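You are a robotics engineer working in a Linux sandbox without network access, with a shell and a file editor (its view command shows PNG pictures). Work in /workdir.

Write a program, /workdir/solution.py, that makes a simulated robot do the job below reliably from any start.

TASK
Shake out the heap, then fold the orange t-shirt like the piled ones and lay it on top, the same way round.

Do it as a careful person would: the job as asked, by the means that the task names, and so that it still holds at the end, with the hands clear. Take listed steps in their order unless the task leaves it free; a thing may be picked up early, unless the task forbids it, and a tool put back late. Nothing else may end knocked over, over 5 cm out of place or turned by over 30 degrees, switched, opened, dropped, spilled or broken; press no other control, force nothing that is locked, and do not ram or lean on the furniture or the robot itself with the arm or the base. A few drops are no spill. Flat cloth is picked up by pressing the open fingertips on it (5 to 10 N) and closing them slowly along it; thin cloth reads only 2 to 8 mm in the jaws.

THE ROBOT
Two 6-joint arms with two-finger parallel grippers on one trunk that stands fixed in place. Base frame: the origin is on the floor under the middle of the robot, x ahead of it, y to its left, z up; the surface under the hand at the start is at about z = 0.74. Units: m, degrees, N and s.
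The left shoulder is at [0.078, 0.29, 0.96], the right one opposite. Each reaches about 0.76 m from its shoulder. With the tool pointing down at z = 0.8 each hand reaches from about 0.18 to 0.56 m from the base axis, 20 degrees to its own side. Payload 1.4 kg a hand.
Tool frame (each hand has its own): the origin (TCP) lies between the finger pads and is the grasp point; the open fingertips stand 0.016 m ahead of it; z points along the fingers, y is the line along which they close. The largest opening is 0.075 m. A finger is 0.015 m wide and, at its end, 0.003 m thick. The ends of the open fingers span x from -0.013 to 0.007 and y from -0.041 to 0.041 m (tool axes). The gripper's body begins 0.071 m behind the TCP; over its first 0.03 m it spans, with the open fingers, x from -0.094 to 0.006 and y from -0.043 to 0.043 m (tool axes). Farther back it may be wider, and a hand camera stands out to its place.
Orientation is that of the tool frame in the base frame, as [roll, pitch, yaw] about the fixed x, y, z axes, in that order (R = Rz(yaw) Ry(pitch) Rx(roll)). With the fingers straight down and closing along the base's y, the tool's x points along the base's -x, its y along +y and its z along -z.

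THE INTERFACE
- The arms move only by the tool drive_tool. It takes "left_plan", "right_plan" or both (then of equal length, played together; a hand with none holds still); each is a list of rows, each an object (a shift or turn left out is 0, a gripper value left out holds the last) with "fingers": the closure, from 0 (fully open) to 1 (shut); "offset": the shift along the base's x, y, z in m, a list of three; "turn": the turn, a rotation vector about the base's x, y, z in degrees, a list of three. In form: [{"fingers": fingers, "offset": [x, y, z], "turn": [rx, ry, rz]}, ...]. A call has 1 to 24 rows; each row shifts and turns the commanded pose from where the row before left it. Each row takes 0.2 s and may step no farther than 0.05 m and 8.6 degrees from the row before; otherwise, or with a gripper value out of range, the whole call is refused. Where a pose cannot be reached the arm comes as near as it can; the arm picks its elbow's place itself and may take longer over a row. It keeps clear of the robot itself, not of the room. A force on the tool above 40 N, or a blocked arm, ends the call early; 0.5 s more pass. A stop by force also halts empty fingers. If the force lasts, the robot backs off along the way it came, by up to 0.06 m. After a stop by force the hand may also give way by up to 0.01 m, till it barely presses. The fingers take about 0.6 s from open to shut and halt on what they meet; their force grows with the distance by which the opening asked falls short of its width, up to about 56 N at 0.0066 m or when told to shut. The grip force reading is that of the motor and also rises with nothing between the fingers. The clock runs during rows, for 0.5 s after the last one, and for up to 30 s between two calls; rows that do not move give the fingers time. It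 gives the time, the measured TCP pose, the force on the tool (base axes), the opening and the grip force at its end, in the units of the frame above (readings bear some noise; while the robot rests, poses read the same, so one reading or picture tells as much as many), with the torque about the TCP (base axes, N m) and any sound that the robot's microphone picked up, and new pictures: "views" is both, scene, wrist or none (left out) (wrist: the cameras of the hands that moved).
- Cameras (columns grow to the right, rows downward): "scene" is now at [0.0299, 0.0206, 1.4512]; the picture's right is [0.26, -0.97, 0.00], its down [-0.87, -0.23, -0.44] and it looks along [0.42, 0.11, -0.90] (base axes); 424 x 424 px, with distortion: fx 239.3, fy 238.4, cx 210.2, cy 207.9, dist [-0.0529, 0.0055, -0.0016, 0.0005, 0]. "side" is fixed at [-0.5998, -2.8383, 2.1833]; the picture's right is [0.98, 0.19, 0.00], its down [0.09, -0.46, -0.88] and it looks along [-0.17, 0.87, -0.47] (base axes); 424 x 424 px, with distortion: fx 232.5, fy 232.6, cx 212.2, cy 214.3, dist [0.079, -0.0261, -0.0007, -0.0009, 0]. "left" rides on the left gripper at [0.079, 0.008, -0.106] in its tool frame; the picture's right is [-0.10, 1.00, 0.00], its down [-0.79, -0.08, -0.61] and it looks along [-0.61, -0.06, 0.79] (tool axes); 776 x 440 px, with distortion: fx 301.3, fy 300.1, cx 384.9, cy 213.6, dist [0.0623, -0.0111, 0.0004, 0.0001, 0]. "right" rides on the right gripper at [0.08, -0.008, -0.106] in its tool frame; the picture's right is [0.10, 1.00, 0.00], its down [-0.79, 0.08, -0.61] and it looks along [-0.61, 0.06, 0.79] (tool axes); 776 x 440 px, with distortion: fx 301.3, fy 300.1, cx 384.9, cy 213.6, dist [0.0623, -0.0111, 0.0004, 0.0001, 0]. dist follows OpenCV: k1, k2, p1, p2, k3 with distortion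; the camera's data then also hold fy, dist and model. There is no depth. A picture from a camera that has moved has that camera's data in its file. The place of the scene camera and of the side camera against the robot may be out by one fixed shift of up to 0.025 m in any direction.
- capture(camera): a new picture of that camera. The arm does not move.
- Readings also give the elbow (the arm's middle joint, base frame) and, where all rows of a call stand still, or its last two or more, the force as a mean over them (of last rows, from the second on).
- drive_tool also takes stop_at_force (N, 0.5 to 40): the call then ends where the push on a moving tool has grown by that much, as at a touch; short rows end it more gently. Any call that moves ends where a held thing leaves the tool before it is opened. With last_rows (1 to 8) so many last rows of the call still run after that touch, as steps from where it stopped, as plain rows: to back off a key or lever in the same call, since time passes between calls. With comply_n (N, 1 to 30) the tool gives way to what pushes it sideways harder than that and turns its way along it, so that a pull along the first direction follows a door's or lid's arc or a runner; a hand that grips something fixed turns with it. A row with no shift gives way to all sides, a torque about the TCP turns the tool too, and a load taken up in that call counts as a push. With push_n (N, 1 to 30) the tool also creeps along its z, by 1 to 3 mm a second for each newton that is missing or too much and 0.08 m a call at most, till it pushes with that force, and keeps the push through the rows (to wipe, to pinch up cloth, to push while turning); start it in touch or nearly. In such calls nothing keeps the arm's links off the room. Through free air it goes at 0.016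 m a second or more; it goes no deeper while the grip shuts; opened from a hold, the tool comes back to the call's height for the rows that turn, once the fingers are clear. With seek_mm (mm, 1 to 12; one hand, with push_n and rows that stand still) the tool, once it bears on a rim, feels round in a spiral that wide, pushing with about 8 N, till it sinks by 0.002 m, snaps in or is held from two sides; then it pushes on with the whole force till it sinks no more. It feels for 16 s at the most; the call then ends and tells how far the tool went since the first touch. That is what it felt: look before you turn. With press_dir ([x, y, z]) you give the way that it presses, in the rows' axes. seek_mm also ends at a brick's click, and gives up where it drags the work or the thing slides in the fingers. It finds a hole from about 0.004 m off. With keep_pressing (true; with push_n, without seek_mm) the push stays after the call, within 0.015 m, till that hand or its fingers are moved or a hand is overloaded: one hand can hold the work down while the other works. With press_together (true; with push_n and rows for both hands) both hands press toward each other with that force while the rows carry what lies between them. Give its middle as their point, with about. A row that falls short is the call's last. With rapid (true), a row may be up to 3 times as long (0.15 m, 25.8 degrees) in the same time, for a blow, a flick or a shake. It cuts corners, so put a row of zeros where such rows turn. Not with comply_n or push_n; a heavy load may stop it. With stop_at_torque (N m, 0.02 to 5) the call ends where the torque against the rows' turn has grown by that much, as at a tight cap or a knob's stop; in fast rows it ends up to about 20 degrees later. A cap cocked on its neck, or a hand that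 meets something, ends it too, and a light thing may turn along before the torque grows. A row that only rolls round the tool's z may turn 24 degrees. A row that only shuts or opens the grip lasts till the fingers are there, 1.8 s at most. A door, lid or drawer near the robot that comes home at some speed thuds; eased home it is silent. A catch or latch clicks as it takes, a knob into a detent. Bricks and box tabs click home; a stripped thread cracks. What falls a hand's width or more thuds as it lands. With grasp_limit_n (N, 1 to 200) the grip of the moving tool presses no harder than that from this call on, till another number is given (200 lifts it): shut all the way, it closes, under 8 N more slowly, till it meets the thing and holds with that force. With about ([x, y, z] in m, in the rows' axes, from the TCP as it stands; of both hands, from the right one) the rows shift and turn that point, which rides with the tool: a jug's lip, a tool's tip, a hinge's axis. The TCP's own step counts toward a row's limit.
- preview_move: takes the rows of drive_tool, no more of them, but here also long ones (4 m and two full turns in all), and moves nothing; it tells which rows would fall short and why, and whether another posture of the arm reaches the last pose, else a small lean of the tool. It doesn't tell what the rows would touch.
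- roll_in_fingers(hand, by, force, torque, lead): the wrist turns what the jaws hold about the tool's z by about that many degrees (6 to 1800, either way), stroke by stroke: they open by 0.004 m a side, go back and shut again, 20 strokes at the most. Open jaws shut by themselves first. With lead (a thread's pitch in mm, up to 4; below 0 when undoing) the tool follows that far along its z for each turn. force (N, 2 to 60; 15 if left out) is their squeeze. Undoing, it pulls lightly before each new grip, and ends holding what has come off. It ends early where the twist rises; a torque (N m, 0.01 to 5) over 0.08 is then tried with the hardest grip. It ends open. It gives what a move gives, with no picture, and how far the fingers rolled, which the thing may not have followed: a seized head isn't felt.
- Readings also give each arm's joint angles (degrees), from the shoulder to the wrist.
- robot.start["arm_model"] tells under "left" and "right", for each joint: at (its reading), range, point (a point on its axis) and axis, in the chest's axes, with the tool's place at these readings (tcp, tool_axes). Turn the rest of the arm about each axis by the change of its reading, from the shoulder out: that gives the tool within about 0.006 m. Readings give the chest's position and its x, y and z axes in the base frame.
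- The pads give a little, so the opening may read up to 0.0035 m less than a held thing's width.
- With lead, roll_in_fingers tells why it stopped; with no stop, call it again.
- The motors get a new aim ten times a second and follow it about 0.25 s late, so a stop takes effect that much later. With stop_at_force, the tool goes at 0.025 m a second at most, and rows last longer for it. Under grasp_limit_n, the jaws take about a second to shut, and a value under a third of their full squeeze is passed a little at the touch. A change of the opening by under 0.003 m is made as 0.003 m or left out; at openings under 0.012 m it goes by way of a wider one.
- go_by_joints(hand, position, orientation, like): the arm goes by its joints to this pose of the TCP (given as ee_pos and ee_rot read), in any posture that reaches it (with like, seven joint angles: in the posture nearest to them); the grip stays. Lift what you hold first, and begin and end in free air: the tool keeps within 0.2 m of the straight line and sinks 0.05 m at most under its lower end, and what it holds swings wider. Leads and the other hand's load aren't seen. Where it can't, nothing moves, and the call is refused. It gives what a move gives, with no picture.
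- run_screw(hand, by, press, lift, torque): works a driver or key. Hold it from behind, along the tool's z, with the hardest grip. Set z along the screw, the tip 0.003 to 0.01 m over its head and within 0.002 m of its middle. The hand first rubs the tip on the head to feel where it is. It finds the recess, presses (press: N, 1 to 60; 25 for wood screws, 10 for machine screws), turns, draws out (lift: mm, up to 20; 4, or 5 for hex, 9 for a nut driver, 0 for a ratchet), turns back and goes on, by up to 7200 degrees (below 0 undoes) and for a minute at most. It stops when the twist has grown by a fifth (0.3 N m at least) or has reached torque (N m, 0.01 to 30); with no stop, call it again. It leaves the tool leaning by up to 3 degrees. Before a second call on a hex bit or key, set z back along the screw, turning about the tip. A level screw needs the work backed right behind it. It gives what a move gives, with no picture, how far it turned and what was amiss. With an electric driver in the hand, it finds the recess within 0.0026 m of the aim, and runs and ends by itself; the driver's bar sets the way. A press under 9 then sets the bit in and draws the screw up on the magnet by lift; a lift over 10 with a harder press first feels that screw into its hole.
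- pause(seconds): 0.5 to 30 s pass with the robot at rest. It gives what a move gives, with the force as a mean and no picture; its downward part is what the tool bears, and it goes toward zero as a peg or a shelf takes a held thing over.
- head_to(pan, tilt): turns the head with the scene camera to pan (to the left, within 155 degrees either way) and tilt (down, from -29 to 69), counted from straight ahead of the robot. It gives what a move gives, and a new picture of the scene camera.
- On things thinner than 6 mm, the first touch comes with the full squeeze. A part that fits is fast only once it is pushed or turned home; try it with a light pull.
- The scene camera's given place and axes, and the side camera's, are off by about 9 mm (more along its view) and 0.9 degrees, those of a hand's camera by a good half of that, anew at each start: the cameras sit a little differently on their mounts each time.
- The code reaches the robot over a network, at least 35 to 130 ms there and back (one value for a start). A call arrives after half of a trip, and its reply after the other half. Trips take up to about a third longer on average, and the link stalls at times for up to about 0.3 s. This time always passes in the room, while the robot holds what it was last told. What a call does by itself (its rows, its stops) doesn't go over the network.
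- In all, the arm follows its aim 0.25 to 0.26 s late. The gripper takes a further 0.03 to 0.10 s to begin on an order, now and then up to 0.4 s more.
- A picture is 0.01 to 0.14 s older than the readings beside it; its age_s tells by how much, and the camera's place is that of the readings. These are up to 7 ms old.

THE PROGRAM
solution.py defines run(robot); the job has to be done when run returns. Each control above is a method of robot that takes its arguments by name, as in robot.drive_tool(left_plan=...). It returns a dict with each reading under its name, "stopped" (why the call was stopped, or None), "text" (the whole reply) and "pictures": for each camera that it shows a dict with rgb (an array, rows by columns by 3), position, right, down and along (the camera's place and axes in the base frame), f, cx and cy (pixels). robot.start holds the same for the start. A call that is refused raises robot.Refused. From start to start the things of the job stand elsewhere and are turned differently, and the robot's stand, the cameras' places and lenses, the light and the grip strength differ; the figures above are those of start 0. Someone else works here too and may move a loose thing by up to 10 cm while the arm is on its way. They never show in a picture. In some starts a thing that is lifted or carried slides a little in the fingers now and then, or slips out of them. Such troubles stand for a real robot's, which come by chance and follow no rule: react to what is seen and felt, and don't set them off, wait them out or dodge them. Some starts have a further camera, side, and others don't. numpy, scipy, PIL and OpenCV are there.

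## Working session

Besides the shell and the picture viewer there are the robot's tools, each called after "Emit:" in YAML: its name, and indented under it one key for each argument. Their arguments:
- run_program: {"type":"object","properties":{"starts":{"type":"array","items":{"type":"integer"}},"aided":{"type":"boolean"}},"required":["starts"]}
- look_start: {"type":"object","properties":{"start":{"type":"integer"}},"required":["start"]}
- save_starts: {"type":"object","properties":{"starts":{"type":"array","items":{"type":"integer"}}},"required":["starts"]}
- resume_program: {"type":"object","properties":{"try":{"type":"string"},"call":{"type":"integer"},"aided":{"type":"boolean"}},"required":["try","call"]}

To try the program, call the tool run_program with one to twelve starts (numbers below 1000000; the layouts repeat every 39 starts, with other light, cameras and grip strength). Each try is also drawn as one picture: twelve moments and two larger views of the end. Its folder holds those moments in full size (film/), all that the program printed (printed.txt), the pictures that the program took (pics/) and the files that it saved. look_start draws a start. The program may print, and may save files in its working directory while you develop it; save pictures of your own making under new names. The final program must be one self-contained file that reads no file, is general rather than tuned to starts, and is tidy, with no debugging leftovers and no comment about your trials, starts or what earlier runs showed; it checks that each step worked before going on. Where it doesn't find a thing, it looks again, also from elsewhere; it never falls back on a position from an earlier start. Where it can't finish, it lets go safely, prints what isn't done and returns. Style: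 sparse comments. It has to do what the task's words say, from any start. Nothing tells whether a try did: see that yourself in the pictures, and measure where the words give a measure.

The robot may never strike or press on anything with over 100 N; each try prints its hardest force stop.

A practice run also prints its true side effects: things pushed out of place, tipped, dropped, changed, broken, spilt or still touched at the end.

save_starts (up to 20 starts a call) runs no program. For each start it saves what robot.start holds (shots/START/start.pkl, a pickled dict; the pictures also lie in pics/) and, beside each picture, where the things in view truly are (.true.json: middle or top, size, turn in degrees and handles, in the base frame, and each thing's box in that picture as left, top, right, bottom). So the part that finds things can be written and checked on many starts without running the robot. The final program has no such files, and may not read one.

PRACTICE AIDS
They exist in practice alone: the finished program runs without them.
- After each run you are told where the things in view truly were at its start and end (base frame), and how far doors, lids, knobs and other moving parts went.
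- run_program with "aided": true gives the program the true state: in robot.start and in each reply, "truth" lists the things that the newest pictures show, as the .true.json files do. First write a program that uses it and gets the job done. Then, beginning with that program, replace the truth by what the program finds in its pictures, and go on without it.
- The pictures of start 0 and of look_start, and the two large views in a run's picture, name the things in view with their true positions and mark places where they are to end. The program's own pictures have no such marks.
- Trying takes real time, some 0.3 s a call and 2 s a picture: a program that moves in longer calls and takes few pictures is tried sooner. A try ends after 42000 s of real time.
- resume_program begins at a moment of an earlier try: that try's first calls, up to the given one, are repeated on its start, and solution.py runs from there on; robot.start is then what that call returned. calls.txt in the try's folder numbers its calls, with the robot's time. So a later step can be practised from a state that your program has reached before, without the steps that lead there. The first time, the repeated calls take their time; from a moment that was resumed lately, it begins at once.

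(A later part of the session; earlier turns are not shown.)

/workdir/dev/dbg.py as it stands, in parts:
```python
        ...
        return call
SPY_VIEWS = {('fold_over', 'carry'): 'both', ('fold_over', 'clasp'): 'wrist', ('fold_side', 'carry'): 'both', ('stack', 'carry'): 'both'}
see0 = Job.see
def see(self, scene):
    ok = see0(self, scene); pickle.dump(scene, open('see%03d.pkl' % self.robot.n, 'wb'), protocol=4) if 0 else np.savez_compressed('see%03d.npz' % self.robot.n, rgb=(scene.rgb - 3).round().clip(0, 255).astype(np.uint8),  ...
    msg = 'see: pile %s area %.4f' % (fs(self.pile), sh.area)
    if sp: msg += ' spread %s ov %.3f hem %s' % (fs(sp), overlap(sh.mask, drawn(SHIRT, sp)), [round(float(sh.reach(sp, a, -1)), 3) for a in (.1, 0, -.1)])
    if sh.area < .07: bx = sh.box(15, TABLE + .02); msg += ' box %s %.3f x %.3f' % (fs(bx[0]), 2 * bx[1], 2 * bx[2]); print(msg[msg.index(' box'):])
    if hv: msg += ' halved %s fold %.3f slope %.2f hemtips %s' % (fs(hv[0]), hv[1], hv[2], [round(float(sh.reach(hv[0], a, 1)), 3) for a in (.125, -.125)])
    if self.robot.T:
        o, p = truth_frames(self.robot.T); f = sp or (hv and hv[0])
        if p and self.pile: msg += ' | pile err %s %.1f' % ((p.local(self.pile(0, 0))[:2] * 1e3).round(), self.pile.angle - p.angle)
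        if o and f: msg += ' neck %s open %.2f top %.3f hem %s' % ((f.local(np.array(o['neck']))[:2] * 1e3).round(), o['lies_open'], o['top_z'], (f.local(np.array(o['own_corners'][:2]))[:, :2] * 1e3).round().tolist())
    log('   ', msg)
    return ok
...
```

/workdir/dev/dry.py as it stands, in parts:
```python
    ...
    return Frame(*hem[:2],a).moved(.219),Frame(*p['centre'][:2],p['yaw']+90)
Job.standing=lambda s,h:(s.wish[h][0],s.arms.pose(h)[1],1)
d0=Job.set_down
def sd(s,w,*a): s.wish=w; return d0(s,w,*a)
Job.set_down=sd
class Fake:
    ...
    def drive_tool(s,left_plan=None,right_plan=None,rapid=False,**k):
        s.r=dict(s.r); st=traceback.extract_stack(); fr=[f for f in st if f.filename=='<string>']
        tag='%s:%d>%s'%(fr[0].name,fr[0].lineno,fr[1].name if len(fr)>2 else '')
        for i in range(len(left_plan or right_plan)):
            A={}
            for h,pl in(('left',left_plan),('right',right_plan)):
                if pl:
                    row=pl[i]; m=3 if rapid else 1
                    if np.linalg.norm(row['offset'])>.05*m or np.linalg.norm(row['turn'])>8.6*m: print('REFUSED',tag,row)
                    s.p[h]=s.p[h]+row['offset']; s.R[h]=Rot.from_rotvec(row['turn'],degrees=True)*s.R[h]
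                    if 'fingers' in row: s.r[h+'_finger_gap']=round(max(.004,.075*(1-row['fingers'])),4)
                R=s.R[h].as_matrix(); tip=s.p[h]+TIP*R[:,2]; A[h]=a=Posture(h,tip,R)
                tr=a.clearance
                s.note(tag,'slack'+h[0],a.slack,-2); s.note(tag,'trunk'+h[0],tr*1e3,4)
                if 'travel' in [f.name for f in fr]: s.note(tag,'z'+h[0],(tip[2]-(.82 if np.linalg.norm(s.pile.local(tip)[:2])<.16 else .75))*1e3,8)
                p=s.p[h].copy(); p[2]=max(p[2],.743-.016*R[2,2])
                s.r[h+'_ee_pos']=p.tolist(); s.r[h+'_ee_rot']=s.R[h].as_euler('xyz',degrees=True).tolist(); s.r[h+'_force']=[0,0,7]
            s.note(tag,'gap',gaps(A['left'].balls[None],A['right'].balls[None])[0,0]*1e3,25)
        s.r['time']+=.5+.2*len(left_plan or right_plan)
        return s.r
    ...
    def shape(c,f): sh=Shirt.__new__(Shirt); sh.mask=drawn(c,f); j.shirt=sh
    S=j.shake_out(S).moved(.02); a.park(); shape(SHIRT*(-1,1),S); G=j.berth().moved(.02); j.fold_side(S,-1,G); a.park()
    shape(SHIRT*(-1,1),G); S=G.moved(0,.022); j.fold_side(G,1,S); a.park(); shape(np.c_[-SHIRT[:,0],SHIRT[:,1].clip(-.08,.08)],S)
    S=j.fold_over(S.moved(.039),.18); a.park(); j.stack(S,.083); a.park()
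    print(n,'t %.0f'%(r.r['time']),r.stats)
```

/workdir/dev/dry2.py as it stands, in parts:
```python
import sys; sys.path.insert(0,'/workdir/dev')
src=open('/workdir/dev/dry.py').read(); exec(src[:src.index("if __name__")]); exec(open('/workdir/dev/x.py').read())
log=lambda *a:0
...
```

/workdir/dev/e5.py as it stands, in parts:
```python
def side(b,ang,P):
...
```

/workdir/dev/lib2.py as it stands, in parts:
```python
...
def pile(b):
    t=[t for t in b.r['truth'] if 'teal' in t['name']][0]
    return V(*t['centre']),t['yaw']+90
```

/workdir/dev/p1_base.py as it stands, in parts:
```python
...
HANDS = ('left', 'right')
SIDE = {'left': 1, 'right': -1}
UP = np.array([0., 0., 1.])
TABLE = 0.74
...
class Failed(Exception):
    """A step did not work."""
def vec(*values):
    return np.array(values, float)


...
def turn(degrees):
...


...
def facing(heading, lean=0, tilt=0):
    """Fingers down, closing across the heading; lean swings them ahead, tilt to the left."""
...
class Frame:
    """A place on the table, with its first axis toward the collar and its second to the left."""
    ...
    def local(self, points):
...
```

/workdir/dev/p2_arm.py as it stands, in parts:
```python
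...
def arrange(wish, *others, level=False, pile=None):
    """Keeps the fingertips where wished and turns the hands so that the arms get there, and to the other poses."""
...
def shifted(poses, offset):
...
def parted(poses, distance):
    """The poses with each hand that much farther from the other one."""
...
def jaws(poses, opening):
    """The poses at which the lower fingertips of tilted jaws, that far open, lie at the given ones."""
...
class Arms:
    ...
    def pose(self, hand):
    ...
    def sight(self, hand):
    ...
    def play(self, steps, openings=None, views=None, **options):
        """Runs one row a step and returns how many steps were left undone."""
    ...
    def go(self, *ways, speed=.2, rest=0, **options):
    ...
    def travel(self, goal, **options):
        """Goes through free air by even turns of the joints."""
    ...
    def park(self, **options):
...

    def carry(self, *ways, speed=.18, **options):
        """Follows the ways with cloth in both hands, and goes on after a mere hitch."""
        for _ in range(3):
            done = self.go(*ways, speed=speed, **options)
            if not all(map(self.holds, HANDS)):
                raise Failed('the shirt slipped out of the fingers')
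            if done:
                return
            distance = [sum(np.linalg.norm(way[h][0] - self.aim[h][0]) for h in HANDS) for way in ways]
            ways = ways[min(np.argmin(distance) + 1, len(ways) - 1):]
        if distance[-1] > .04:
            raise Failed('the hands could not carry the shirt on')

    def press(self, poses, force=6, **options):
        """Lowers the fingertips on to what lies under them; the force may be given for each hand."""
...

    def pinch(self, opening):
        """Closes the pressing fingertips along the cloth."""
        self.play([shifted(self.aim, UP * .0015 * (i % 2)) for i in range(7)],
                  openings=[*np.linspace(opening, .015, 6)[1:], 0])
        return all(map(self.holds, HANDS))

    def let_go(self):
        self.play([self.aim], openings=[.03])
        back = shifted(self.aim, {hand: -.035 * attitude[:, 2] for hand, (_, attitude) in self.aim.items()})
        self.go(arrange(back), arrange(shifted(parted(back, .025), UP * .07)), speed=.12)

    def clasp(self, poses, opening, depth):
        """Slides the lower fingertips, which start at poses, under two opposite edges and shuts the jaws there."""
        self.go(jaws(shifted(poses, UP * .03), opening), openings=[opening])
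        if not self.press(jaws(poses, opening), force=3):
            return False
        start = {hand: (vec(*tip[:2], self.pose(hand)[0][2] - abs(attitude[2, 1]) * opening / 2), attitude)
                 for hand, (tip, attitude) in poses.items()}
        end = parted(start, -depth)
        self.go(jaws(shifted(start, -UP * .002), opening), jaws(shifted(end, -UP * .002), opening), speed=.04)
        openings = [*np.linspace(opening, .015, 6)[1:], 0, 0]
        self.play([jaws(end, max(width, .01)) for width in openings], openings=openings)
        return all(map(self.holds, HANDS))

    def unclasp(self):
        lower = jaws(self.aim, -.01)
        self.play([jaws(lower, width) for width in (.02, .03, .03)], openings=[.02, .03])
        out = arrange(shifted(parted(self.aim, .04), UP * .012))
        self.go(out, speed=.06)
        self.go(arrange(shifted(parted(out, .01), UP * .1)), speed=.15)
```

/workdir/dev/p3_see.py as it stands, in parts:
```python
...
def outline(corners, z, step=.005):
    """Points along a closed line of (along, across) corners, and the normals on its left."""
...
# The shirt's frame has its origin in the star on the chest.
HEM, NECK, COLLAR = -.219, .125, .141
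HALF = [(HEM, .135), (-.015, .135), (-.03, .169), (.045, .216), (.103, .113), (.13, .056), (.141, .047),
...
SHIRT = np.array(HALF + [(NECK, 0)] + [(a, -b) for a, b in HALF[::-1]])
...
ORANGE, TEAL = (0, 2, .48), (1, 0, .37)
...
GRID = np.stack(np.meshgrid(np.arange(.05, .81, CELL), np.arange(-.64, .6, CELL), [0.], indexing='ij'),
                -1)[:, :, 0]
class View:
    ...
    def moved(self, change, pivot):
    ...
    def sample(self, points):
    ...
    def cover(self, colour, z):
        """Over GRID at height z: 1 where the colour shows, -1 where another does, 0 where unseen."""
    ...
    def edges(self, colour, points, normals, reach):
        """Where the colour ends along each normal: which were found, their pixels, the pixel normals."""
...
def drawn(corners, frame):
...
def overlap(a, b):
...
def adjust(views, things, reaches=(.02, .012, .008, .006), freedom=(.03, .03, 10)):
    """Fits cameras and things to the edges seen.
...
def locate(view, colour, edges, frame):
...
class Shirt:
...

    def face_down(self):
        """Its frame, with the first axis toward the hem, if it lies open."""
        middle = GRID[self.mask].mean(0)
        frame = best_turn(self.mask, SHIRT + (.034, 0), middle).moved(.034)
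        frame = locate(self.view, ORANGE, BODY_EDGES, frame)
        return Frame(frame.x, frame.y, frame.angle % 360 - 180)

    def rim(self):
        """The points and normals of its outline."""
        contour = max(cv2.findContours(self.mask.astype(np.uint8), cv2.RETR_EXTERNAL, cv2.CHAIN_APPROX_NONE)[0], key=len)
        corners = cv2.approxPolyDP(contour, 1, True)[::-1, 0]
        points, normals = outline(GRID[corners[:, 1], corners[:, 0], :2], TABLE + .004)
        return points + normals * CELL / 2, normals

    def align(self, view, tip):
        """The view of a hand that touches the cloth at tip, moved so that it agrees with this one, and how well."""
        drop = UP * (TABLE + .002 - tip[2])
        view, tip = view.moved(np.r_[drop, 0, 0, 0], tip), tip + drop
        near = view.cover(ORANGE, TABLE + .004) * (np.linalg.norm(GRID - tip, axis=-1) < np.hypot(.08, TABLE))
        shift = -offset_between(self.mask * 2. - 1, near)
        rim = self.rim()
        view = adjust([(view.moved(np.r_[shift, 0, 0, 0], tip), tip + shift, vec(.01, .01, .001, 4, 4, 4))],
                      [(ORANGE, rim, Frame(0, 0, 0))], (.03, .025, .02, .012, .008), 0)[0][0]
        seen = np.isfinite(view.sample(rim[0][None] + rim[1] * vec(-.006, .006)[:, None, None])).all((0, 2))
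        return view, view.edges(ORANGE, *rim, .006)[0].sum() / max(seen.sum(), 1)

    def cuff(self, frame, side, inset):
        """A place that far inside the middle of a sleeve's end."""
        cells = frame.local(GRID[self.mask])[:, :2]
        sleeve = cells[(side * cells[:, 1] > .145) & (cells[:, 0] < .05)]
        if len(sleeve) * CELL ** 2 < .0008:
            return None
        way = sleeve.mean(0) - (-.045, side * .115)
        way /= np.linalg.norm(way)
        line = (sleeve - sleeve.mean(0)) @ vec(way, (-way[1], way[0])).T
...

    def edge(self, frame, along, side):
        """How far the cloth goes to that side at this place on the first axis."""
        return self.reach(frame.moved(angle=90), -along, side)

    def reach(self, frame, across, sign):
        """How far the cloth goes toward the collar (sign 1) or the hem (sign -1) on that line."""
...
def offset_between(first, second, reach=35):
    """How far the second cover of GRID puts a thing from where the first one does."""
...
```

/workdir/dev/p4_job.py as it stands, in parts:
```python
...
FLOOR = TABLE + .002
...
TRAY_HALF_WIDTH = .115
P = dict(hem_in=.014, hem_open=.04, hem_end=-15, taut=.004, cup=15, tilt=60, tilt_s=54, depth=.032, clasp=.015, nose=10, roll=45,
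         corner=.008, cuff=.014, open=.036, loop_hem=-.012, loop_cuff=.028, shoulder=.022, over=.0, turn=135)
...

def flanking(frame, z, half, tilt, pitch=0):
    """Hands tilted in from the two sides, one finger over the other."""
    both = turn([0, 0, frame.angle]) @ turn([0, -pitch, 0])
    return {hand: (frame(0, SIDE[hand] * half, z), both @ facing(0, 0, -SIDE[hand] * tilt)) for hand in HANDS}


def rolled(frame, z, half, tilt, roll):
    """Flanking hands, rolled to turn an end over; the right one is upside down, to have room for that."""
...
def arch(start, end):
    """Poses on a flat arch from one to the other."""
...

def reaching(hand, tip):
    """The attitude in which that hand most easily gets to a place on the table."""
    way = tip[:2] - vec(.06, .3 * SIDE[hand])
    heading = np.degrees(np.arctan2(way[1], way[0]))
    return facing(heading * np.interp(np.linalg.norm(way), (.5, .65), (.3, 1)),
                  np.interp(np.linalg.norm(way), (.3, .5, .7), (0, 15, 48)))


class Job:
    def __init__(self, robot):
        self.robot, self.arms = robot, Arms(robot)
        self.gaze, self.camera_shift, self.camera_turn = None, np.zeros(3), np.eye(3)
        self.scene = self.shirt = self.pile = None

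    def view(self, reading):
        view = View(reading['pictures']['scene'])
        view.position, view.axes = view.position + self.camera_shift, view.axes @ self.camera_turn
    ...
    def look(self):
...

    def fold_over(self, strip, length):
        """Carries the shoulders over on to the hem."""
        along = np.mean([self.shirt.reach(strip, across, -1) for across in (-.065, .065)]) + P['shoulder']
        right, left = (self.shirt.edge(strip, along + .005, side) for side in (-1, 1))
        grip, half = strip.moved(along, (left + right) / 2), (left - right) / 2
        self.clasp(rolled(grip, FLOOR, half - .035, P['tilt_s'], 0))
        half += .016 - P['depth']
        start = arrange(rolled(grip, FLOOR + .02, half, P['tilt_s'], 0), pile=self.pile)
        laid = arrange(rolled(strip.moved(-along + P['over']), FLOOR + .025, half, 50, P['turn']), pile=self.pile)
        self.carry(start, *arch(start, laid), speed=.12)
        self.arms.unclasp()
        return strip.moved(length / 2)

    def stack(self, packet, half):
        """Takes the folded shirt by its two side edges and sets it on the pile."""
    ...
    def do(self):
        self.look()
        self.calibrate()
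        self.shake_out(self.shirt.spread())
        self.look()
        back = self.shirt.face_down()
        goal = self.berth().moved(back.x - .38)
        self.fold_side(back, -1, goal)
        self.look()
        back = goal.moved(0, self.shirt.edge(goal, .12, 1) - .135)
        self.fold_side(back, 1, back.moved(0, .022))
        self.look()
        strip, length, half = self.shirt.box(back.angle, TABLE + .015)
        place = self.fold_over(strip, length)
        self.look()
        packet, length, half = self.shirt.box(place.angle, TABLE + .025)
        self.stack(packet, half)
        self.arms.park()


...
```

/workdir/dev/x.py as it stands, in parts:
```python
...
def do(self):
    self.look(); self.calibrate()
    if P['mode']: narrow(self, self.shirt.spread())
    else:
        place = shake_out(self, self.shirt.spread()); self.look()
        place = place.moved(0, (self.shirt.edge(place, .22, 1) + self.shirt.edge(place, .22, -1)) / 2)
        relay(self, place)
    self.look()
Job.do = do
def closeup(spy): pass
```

View /workdir/m.png

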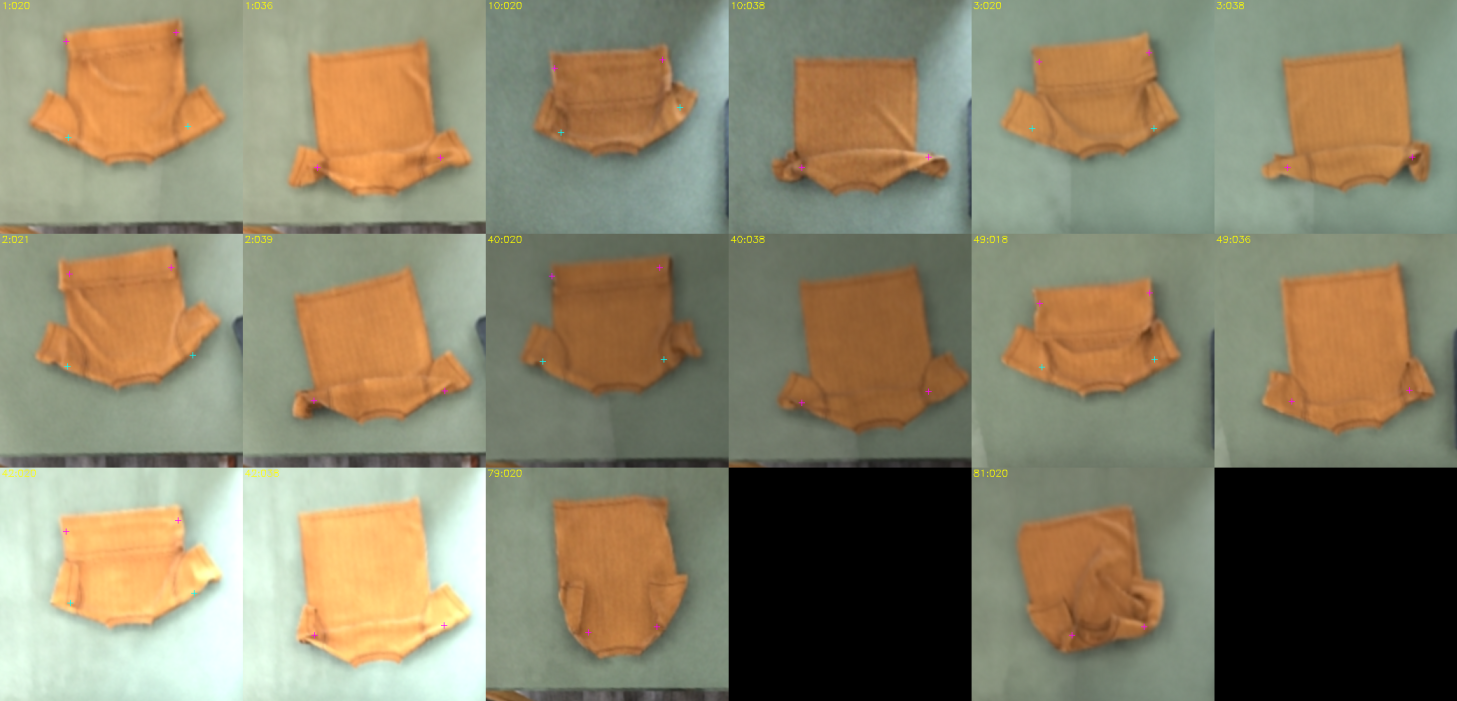

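```bash
cd /workdir; cp dev/x.py dev/x_037.py; python3 - <<'E'
p='/workdir/dev/p2_arm.py'; s=open(p).read()
a=s.index('    def pinch'); b=s.index('    def let_go')
s=s[:a]+'''    def pinch(self, opening, inward):
        """Closes the pressing fingertips along the cloth; the finger on the inward side stays where it is."""
        openings = [*np.linspace(opening, .015, 6)[1:], 0, 0]
        self.play([shifted(self.aim, {hand: inward[hand] * (opening - width) / 2 + UP * .0015 * (i % 2)
                                      for hand in HANDS}) for i, width in enumerate(openings)], openings=openings)
        return all(map(self.holds, HANDS))

'''+s[b:]
a=s.index('    def clasp'); b=s.index('    def unclasp')
s=s[:a]+'''    def scoop(self, poses, opening, depth):
        """Slides the lower fingertips of tilted jaws from the poses under two opposite edges, and shuts them."""
        start = jaws({hand: (vec(*tip[:2], self.pose(hand)[0][2]), attitude)
                      for hand, (tip, attitude) in poses.items()}, -opening)
        end = parted(start, -depth)
        if not self.go(*(jaws(shifted(lower, -UP * .002), opening) for lower in (start, end)), speed=.04):
            return False
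        openings = [*np.linspace(opening, .015, 6)[1:], 0, 0]
        self.play([jaws(end, max(width, .01)) for width in openings], openings=openings)
        return all(map(self.holds, HANDS))

'''+s[b:]
open(p,'w').write(s)

p='/workdir/dev/p3_see.py'; s=open(p).read()
a=s.index('    def face_down'); b=s.index('    def rim')
s=s[:a]+'''    def face_down(self):
        """Its frame, with the first axis toward the hem, when the collar is toward the robot."""
        middle, best = GRID[self.mask].mean(0), (0, None)
        for angle in range(140, 231, 3):
            frame = Frame(*middle[:2], angle).moved(.03)
            model = drawn(SHIRT, frame)
            shift = offset_between(model * 1., self.mask * 1.)
            frame = Frame(*(frame(0, 0) + shift)[:2], angle)
            best = max(best, (overlap(self.mask, drawn(SHIRT, frame)), frame), key=lambda fit: fit[0])
        return self.refit(best[1].moved(angle=-180))

    def refit(self, back, folded=0):
        """The frame of the face-down shirt, fitted to its body's edges except on the folded side."""
        points, normals = outline(SHIRT, TABLE + .004)
        keep = (points[:, 0] > -.19) & (np.abs(points[:, 1]) < .136) & (-points[:, 1] * folded < .06)
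        return locate(self.view, ORANGE, (points[keep], normals[keep]), back.moved(angle=180)).moved(angle=-180)

'''+s[b:]
a=s.index('    def align'); b=s.index('    def edge(self')
s=s[:a]+'''    def align(self, view, tip):
        """The view of a hand with a fingertip on the table at tip, moved to agree with this one, and how well."""
        drop = UP * (TABLE + .002 - tip[2])
        view, tip = view.moved(np.r_[drop, 0, 0, 0], tip), tip + drop
        near = view.cover(ORANGE, TABLE + .004) * (np.linalg.norm(GRID[..., :2] - tip[:2], axis=-1) < .08)
        shift = -offset_between(self.mask * 2. - 1, near)
        rim = self.rim()
        view = adjust([(view.moved(np.r_[shift, 0, 0, 0], tip), tip + shift, vec(.01, .01, .001, 4, 4, 4))],
                      [(ORANGE, rim, Frame(0, 0, 0))], (.03, .025, .02, .012, .008), 0)[0][0]
        seen = np.isfinite(view.sample(rim[0] + rim[1] * vec(-.006, .006)[:, None, None])).all((0, 2))
        return view, view.edges(ORANGE, *rim, .006)[0][seen].mean() if seen.any() else 0

    def shoulder(self, back, side, widest, inset):
        """A place that far inside the upper seam of a sleeve, as far out as the sleeve allows."""
        cells = back.local(GRID[self.mask])
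        end = np.percentile(side * cells[cells[:, 0] < 0, 1], 99.7)
        across = side * min(widest, end - .022)
        return vec(self.reach(back, across, -1) + .004 + inset * .87, across - side * inset * .5)

'''+s[b:]
s=re_sub=s
import re
s=re.sub(r"BODY_EDGES = .*?\n.*?\n","",s,count=1)
open(p,'w').write(s)

p='/workdir/dev/p4_job.py'; s=open(p).read()
a=s.index('P = dict'); b=s.index('def flanking')
s=s[:a]+'''PINCH, BITE = .036, .024
SCOOP = .05
P = dict(taut=.006, tilt=60, tilt_s=54, depth=.032, clasp=.015, nose=10, roll=45, fold=.084, shoulder=.022, over=.0, turn=135, forward=.0)


def opposed(frame, z, half, pitch):
    """Hands leaning in from the two sides, closing along the shirt; pitch swings the fingers ahead."""
    both = turn([0, 0, frame.angle]) @ turn([0, -pitch, 0])
    return {hand: (frame(0, SIDE[hand] * half, z), both @ facing(-90 * SIDE[hand], 25)) for hand in HANDS}


'''+s[b:]
a=s.index('def reaching'); b=s.index('class Job')
s=s[:a]+'''def reaching(hand, tip, heading):
    """The attitude nearest to that heading in which the hand gets to a place on the table."""
    way = tip[:2] - vec(.06, .3 * SIDE[hand])
    far = np.linalg.norm(way)
    return facing(np.interp(far, (.55, .7), (heading, np.degrees(np.arctan2(way[1], way[0])))),
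                  np.interp(far, (.4, .55, .7), (5, 20, 48)))


'''+s[b:]
s=s.replace("        self.scene = self.shirt = self.pile = None\n","        self.scene = self.shirt = self.pile = self.cameras = None\n        self.bias = dict.fromkeys(HANDS, np.zeros(3))\n")
a=s.index('    def carry'); b=s.index('    def fold_over')
s=s[:a]+'''    def aims(self, wish):
        return arrange(shifted(wish, self.bias), pile=self.pile)

    def carry(self, *wishes, **options):
        self.arms.carry(*map(self.aims, wishes), **options)

    def standing(self, hand):
        """Where the pressing fingertips truly are, going by the cloth's edges in the hand's picture."""
        picture, tip, attitude, opening = self.arms.sight(hand)
        view = self.cameras[hand].view(picture, tip, attitude, opening)
        true, agreement = self.shirt.align(view, jaws({hand: (tip, attitude)}, -opening)[hand][0])
        rotation = true.axes @ view.axes.T
        return true.position + rotation @ (tip - view.position), rotation @ attitude, agreement

    def set_down(self, poses, opening, force, level):
        """Presses the open fingertips on the table at these places, and returns the poses that it took."""
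        arms, places = self.arms, {hand: tip for hand, (tip, _) in poses.items()}
        arms.travel(arrange(shifted(parted(poses, .025), UP * .11), pile=self.pile))
        ways = [shifted(poses, UP * .035)]
        for tries_left in (2, 1, 0):
            arms.go(*ways, openings=[opening])
            if not arms.press(poses, force, views='wrist'):
                raise Failed('the hands could not get down to the shirt')
            better, right = {}, True
            for hand, (aim, attitude) in poses.items():
                tip, true, agreement = self.standing(hand)
                self.bias[hand] = arms.pose(hand)[0] - tip
                miss = (places[hand] - tip)[:2]
                slope = np.cross(UP, true[:, 1]) * np.degrees(true[2, 1]) * level
                right &= np.linalg.norm(miss) < .005 and np.linalg.norm(slope) < 2
                better[hand] = vec(*aim[:2] + miss, arms.pose(hand)[0][2] - .001), turn(slope) @ attitude
            if right or not tries_left:
                return poses
            poses, ways = better, [shifted(arms.aim, UP * .025), shifted(better, UP * .018)]

    def take(self, wish):
        """Pinches up two edges of the shirt so that the cloth at the wished places stays where it is."""
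        poses = arrange(wish, level=True, pile=self.pile)
        middle = GRID[self.shirt.mask].mean(0)
        inward = {hand: attitude[:, 1] * np.sign(attitude[:, 1] @ (middle - tip))
                  for hand, (tip, attitude) in poses.items()}
        self.set_down(shifted(poses, {hand: -inward[hand] * PINCH / 2 for hand in HANDS}), PINCH, 6, True)
        if not self.arms.pinch(PINCH, inward):
            raise Failed('the fingers got no hold of the shirt')
        return poses

    def clasp(self, wish):
        """Takes the two side edges, which lie 0.035 m outside the wished poses."""
        outer = parted(wish, .047)
        fitted = arrange(jaws(shifted(parted(wish, .012), UP * .005), .02), jaws(outer, SCOOP),
                         jaws(shifted(outer, UP * .03), SCOOP), pile=self.pile)
        poses = self.set_down(jaws({hand: (outer[hand][0], fitted[hand][1]) for hand in HANDS}, SCOOP), SCOOP, 3, False)
        if not self.arms.scoop(poses, SCOOP, P['depth']):
            raise Failed('the fingers got no hold of the folded shirt')

    def berth(self, room):
        """Where the shirt's star can lie with that much room between it and the pile's tray."""
        rim = max(self.pile(x - self.pile.x, TRAY_HALF_WIDTH)[1] for x in (.36, .46))
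        return Frame(.455, max(rim + room, room - .14), 5)

    def shake(self, wish):
        high = self.aims(wish)
        low = shifted(high, -UP * .045)
        self.arms.play([high, low] * 3 + [low] * 2, rapid=True)

    def shake_out(self, shirt):
        """Lifts the shirt by its sides near the hem, shakes it and lays it face down, the collar toward the robot."""
        half = HALF_WIDTH - BITE
        inset = max(.035, .295 - min(shirt(HEM, across)[0] for across in (-half, half)))
        grip, place, length = shirt.moved(HEM + inset), self.berth(.225).moved(-COLLAR), COLLAR - HEM - inset
        held = self.take(flanking(grip, FLOOR, half, 0))

        def holding(frame, height, pitch):
            return flanking(frame, FLOOR + height, half + P['taut'], 15, pitch)

        self.carry(shifted(held, UP * .08 + shirt.axes[0] * .01), holding(grip.moved(.1), .24, 40),
                   holding(place.moved(.02), length + .05, 50), speed=.2)
        self.shake(holding(place.moved(.02), length + .08, 50))
        self.carry(holding(place.moved(-.07), length + .025, 45), speed=.12)
        self.carry(*[holding(place.moved(along), height, pitch) for along, height, pitch in (
            (-.06, length - .015, 45), (.02, length - .08, 40), (length - .17, .15, 35), (length - .07, .07, 30),
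            (length + .005, .016, 25))], speed=.15)
        self.arms.let_go()

    def lay_out(self, back):
        """Lifts the face-down shirt by its sleeves' upper seams, shakes it and draws it out flat."""
        spots = {hand: self.shirt.shoulder(back, SIDE[hand], .15, BITE) for hand in HANDS}
        held = self.take({hand: (back(*spot, FLOOR), facing(back.angle - 115 * SIDE[hand], 18))
                          for hand, spot in spots.items()})
        half = np.linalg.norm(spots['left'] - spots['right']) / 2 + P['taut']
        place, length = self.berth(.225).moved(-.06), .285

        def holding(along, height, pitch):
            return opposed(place.moved(along), FLOOR + height, half, pitch)

        self.carry(shifted(held, UP * .04), holding(.08, .2, 20), holding(.18, length + .06, 35), speed=.2)
        self.shake(holding(.18, length + .09, 35))
        self.carry(holding(length, length + .03, 50), speed=.12)
        ahead = P['forward']
        self.carry(holding(length, length - .005, 50), holding(length - .07, length - .065, 45),
                   holding(.09 + ahead, .115, 30), holding(.055 + ahead, .088, 20), speed=.15)
        self.carry(holding(.06 + ahead * .7, .05, 10), holding(.06, .012, 0), holding(0, .012, 0), speed=.08)
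        self.arms.let_go()

    def fold_side(self, back, side, shift):
        """Draws the shirt outward by shift at a hem corner and a sleeve, and lays that side over the back."""
        hem = self.shirt.reach(back, side * .11, 1) - .02
        spots = {'left': vec(hem, self.shirt.edge(back, hem, side) - side * BITE),
                 'right': self.shirt.shoulder(back, side, .195, BITE)}
        headings = {'left': back.angle, 'right': back.angle + (55 if side > 0 else -45)}
        held = self.take({hand: (back(*spot, FLOOR), reaching(hand, back(*spot), headings[hand]))
                          for hand, spot in spots.items()})
        goal, roll = back.moved(0, side * shift), turn(back.axes[0] * side * P['roll'])
        taut = self.aims({hand: (goal(*spot, FLOOR + .018), held[hand][1]) for hand, spot in spots.items()})
        laid = self.aims({hand: (goal(along, side * 2 * P['fold'] - across, FLOOR + .018), roll @ held[hand][1])
                          for hand, (along, across) in spots.items()})
        self.arms.carry(self.aims(shifted(held, UP * .012)), taut, *map(arrange, arch(taut, laid)), speed=.1)
        self.arms.let_go()
        return goal

'''+s[b:]
s=s.replace('''        start = arrange(rolled(grip, FLOOR + .02, half, P['tilt_s'], 0), pile=self.pile)
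        laid = arrange(rolled(strip.moved(-along + P['over']), FLOOR + .025, half, 50, P['turn']), pile=self.pile)
        self.carry(start, *arch(start, laid), speed=.12)''','''        start = self.aims(rolled(grip, FLOOR + .02, half, P['tilt_s'], 0))
        laid = self.aims(rolled(strip.moved(-along + P['over']), FLOOR + .025, half, 50, P['turn']))
        self.arms.carry(start, *map(arrange, arch(start, laid)), speed=.12)''')
a=s.index('        self.look()\n        back = self.shirt.face_down()'); b=s.index('        strip, length, half = self.shirt.box')
s=s[:a]+'''        self.look()
        self.lay_out(self.shirt.face_down())
        self.look()
        back = self.shirt.face_down()
        back = self.fold_side(back, -1, max(back.y - self.berth(.185).y, 0))
        self.look()
        back = self.fold_side(self.shirt.refit(back, -1), 1, 0)
        self.look()
'''+s[b:]
open(p,'w').write(s)
p='/workdir/dev/p3_see.py'; s=open(p).read()
s=s.replace("HEM, NECK, COLLAR = -.219, .125, .141","HEM, NECK, COLLAR, HALF_WIDTH = -.219, .125, .141, .135")
open(p,'w').write(s)
p='/workdir/dev/dry.py'; s=open(p).read()
s=s.replace("def sd(s,w,*a): s.wish=w; return d0(s,w,*a)","def sd(s,w,*a): s.wish={h:(p[0]*vec(1,1,0)+UP*(.743+abs(p[1][2,1])*a[0]/2),p[1]) for h,p in w.items()}; return d0(s,w,*a)")
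s=s.replace("Job.standing=lambda s,h:(s.wish[h][0],s.arms.pose(h)[1],1)","Job.standing=lambda s,h:(vec(*s.wish[h][0][:2],s.arms.pose(h)[0][2]),s.wish[h][1],1)")
s=s.replace("s.p[h]=s.p[h]+row['offset']; s.R","s.p[h]=s.p[h]+row['offset']; s.R")
a=s.index("    S=j.shake_out(S)"); b=s.index("    print(n,'t")
s=s[:a]+'''    shape(SHIRT,S); j.shake_out(S); a.park(); S=j.berth(.225); shape(SHIRT*(-1,1),S); j.lay_out(S); a.park(); j.bias=dict.fromkeys(HANDS,np.zeros(3))
    G=j.fold_side(S,-1,max(S.y-j.berth(.185).y,0)); a.park(); shape(SHIRT*(-1,1),G); S=j.fold_side(G,1,0); a.park(); shape(np.c_[-SHIRT[:,0],SHIRT[:,1].clip(-.08,.08)],S)
    S=j.fold_over(S.moved(.039),.18); a.park(); j.stack(S,.083); a.park()
'''+s[b:]
s=s.replace("def sd(s,w,*a): s.wish=","def sd(s,w,*a): r=d0x(s,w,*a); s.bias=dict.fromkeys(HANDS,np.zeros(3)); return r\ndef d0x(s,w,*a): s.wish=")
open(p,'w').write(s)
p='/workdir/dev/dbg.py'; s=open(p).read()
s=s.replace("SPY_VIEWS = {('fold_over', 'carry'): 'both', ('fold_over', 'clasp'): 'wrist', ('fold_side', 'carry'): 'both', ('stack', 'carry'): 'both'}","SPY_VIEWS = {('fold_over', 'carry'): 'wrist', ('fold_over', 'scoop'): 'wrist', ('stack', 'carry'): 'wrist'}")
s=s.replace("; print(msg[msg.index(' box'):])","")
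open(p,'w').write(s)
E
echo "VARIANTS = [dict(forward=.0), dict(forward=.02), dict(forward=.045)]" > dev/v.py; dev/mk.sh dev/v.py; python3 dev/dry.py 0 1 2 3 5 7 9 10 14 19
```

```text
955 solution.py
0 t 148 {'fold_side:811>take': {'slackl': -13, 'gap': 12}, 'fold_over:831>unclasp': {'slackl': -9}}
1 t 148 {'fold_side:811>take': {'slackl': -13, 'gap': 12}, 'fold_over:831>unclasp': {'slackl': -9}, 'stack:844>unclasp': {'slackl': -9}}
2 t 147 {'fold_side:811>take': {'slackl': -13, 'gap': 12}, 'fold_over:831>unclasp': {'slackl': -9}}
3 t 146 {'fold_side:811>take': {'slackl': -13, 'gap': 12}, 'fold_over:831>unclasp': {'slackl': -9}}
5 t 147 {'fold_side:811>take': {'slackl': -13, 'gap': 12}, 'fold_over:831>unclasp': {'slackl': -9}}
7 t 147 {'fold_side:811>take': {'slackl': -13, 'gap': 12}, 'fold_over:831>unclasp': {'slackl': -9}}
9 t 146 {'fold_side:811>take': {'slackl': -13, 'gap': 12}, 'fold_over:831>unclasp': {'slackl': -9}, 'stack:844>unclasp': {'slackl': -3}}
10 t 147 {'fold_side:811>take': {'slackl': -6, 'gap': 14}}
14 t 148 {'fold_side:811>take': {'slackl': -13, 'gap': 12}, 'fold_over:831>unclasp': {'slackl': -9}}
19 t 147 {'fold_side:811>take': {'slackl': -13, 'gap': 12}, 'fold_over:831>unclasp': {'slackl': -9}}
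```

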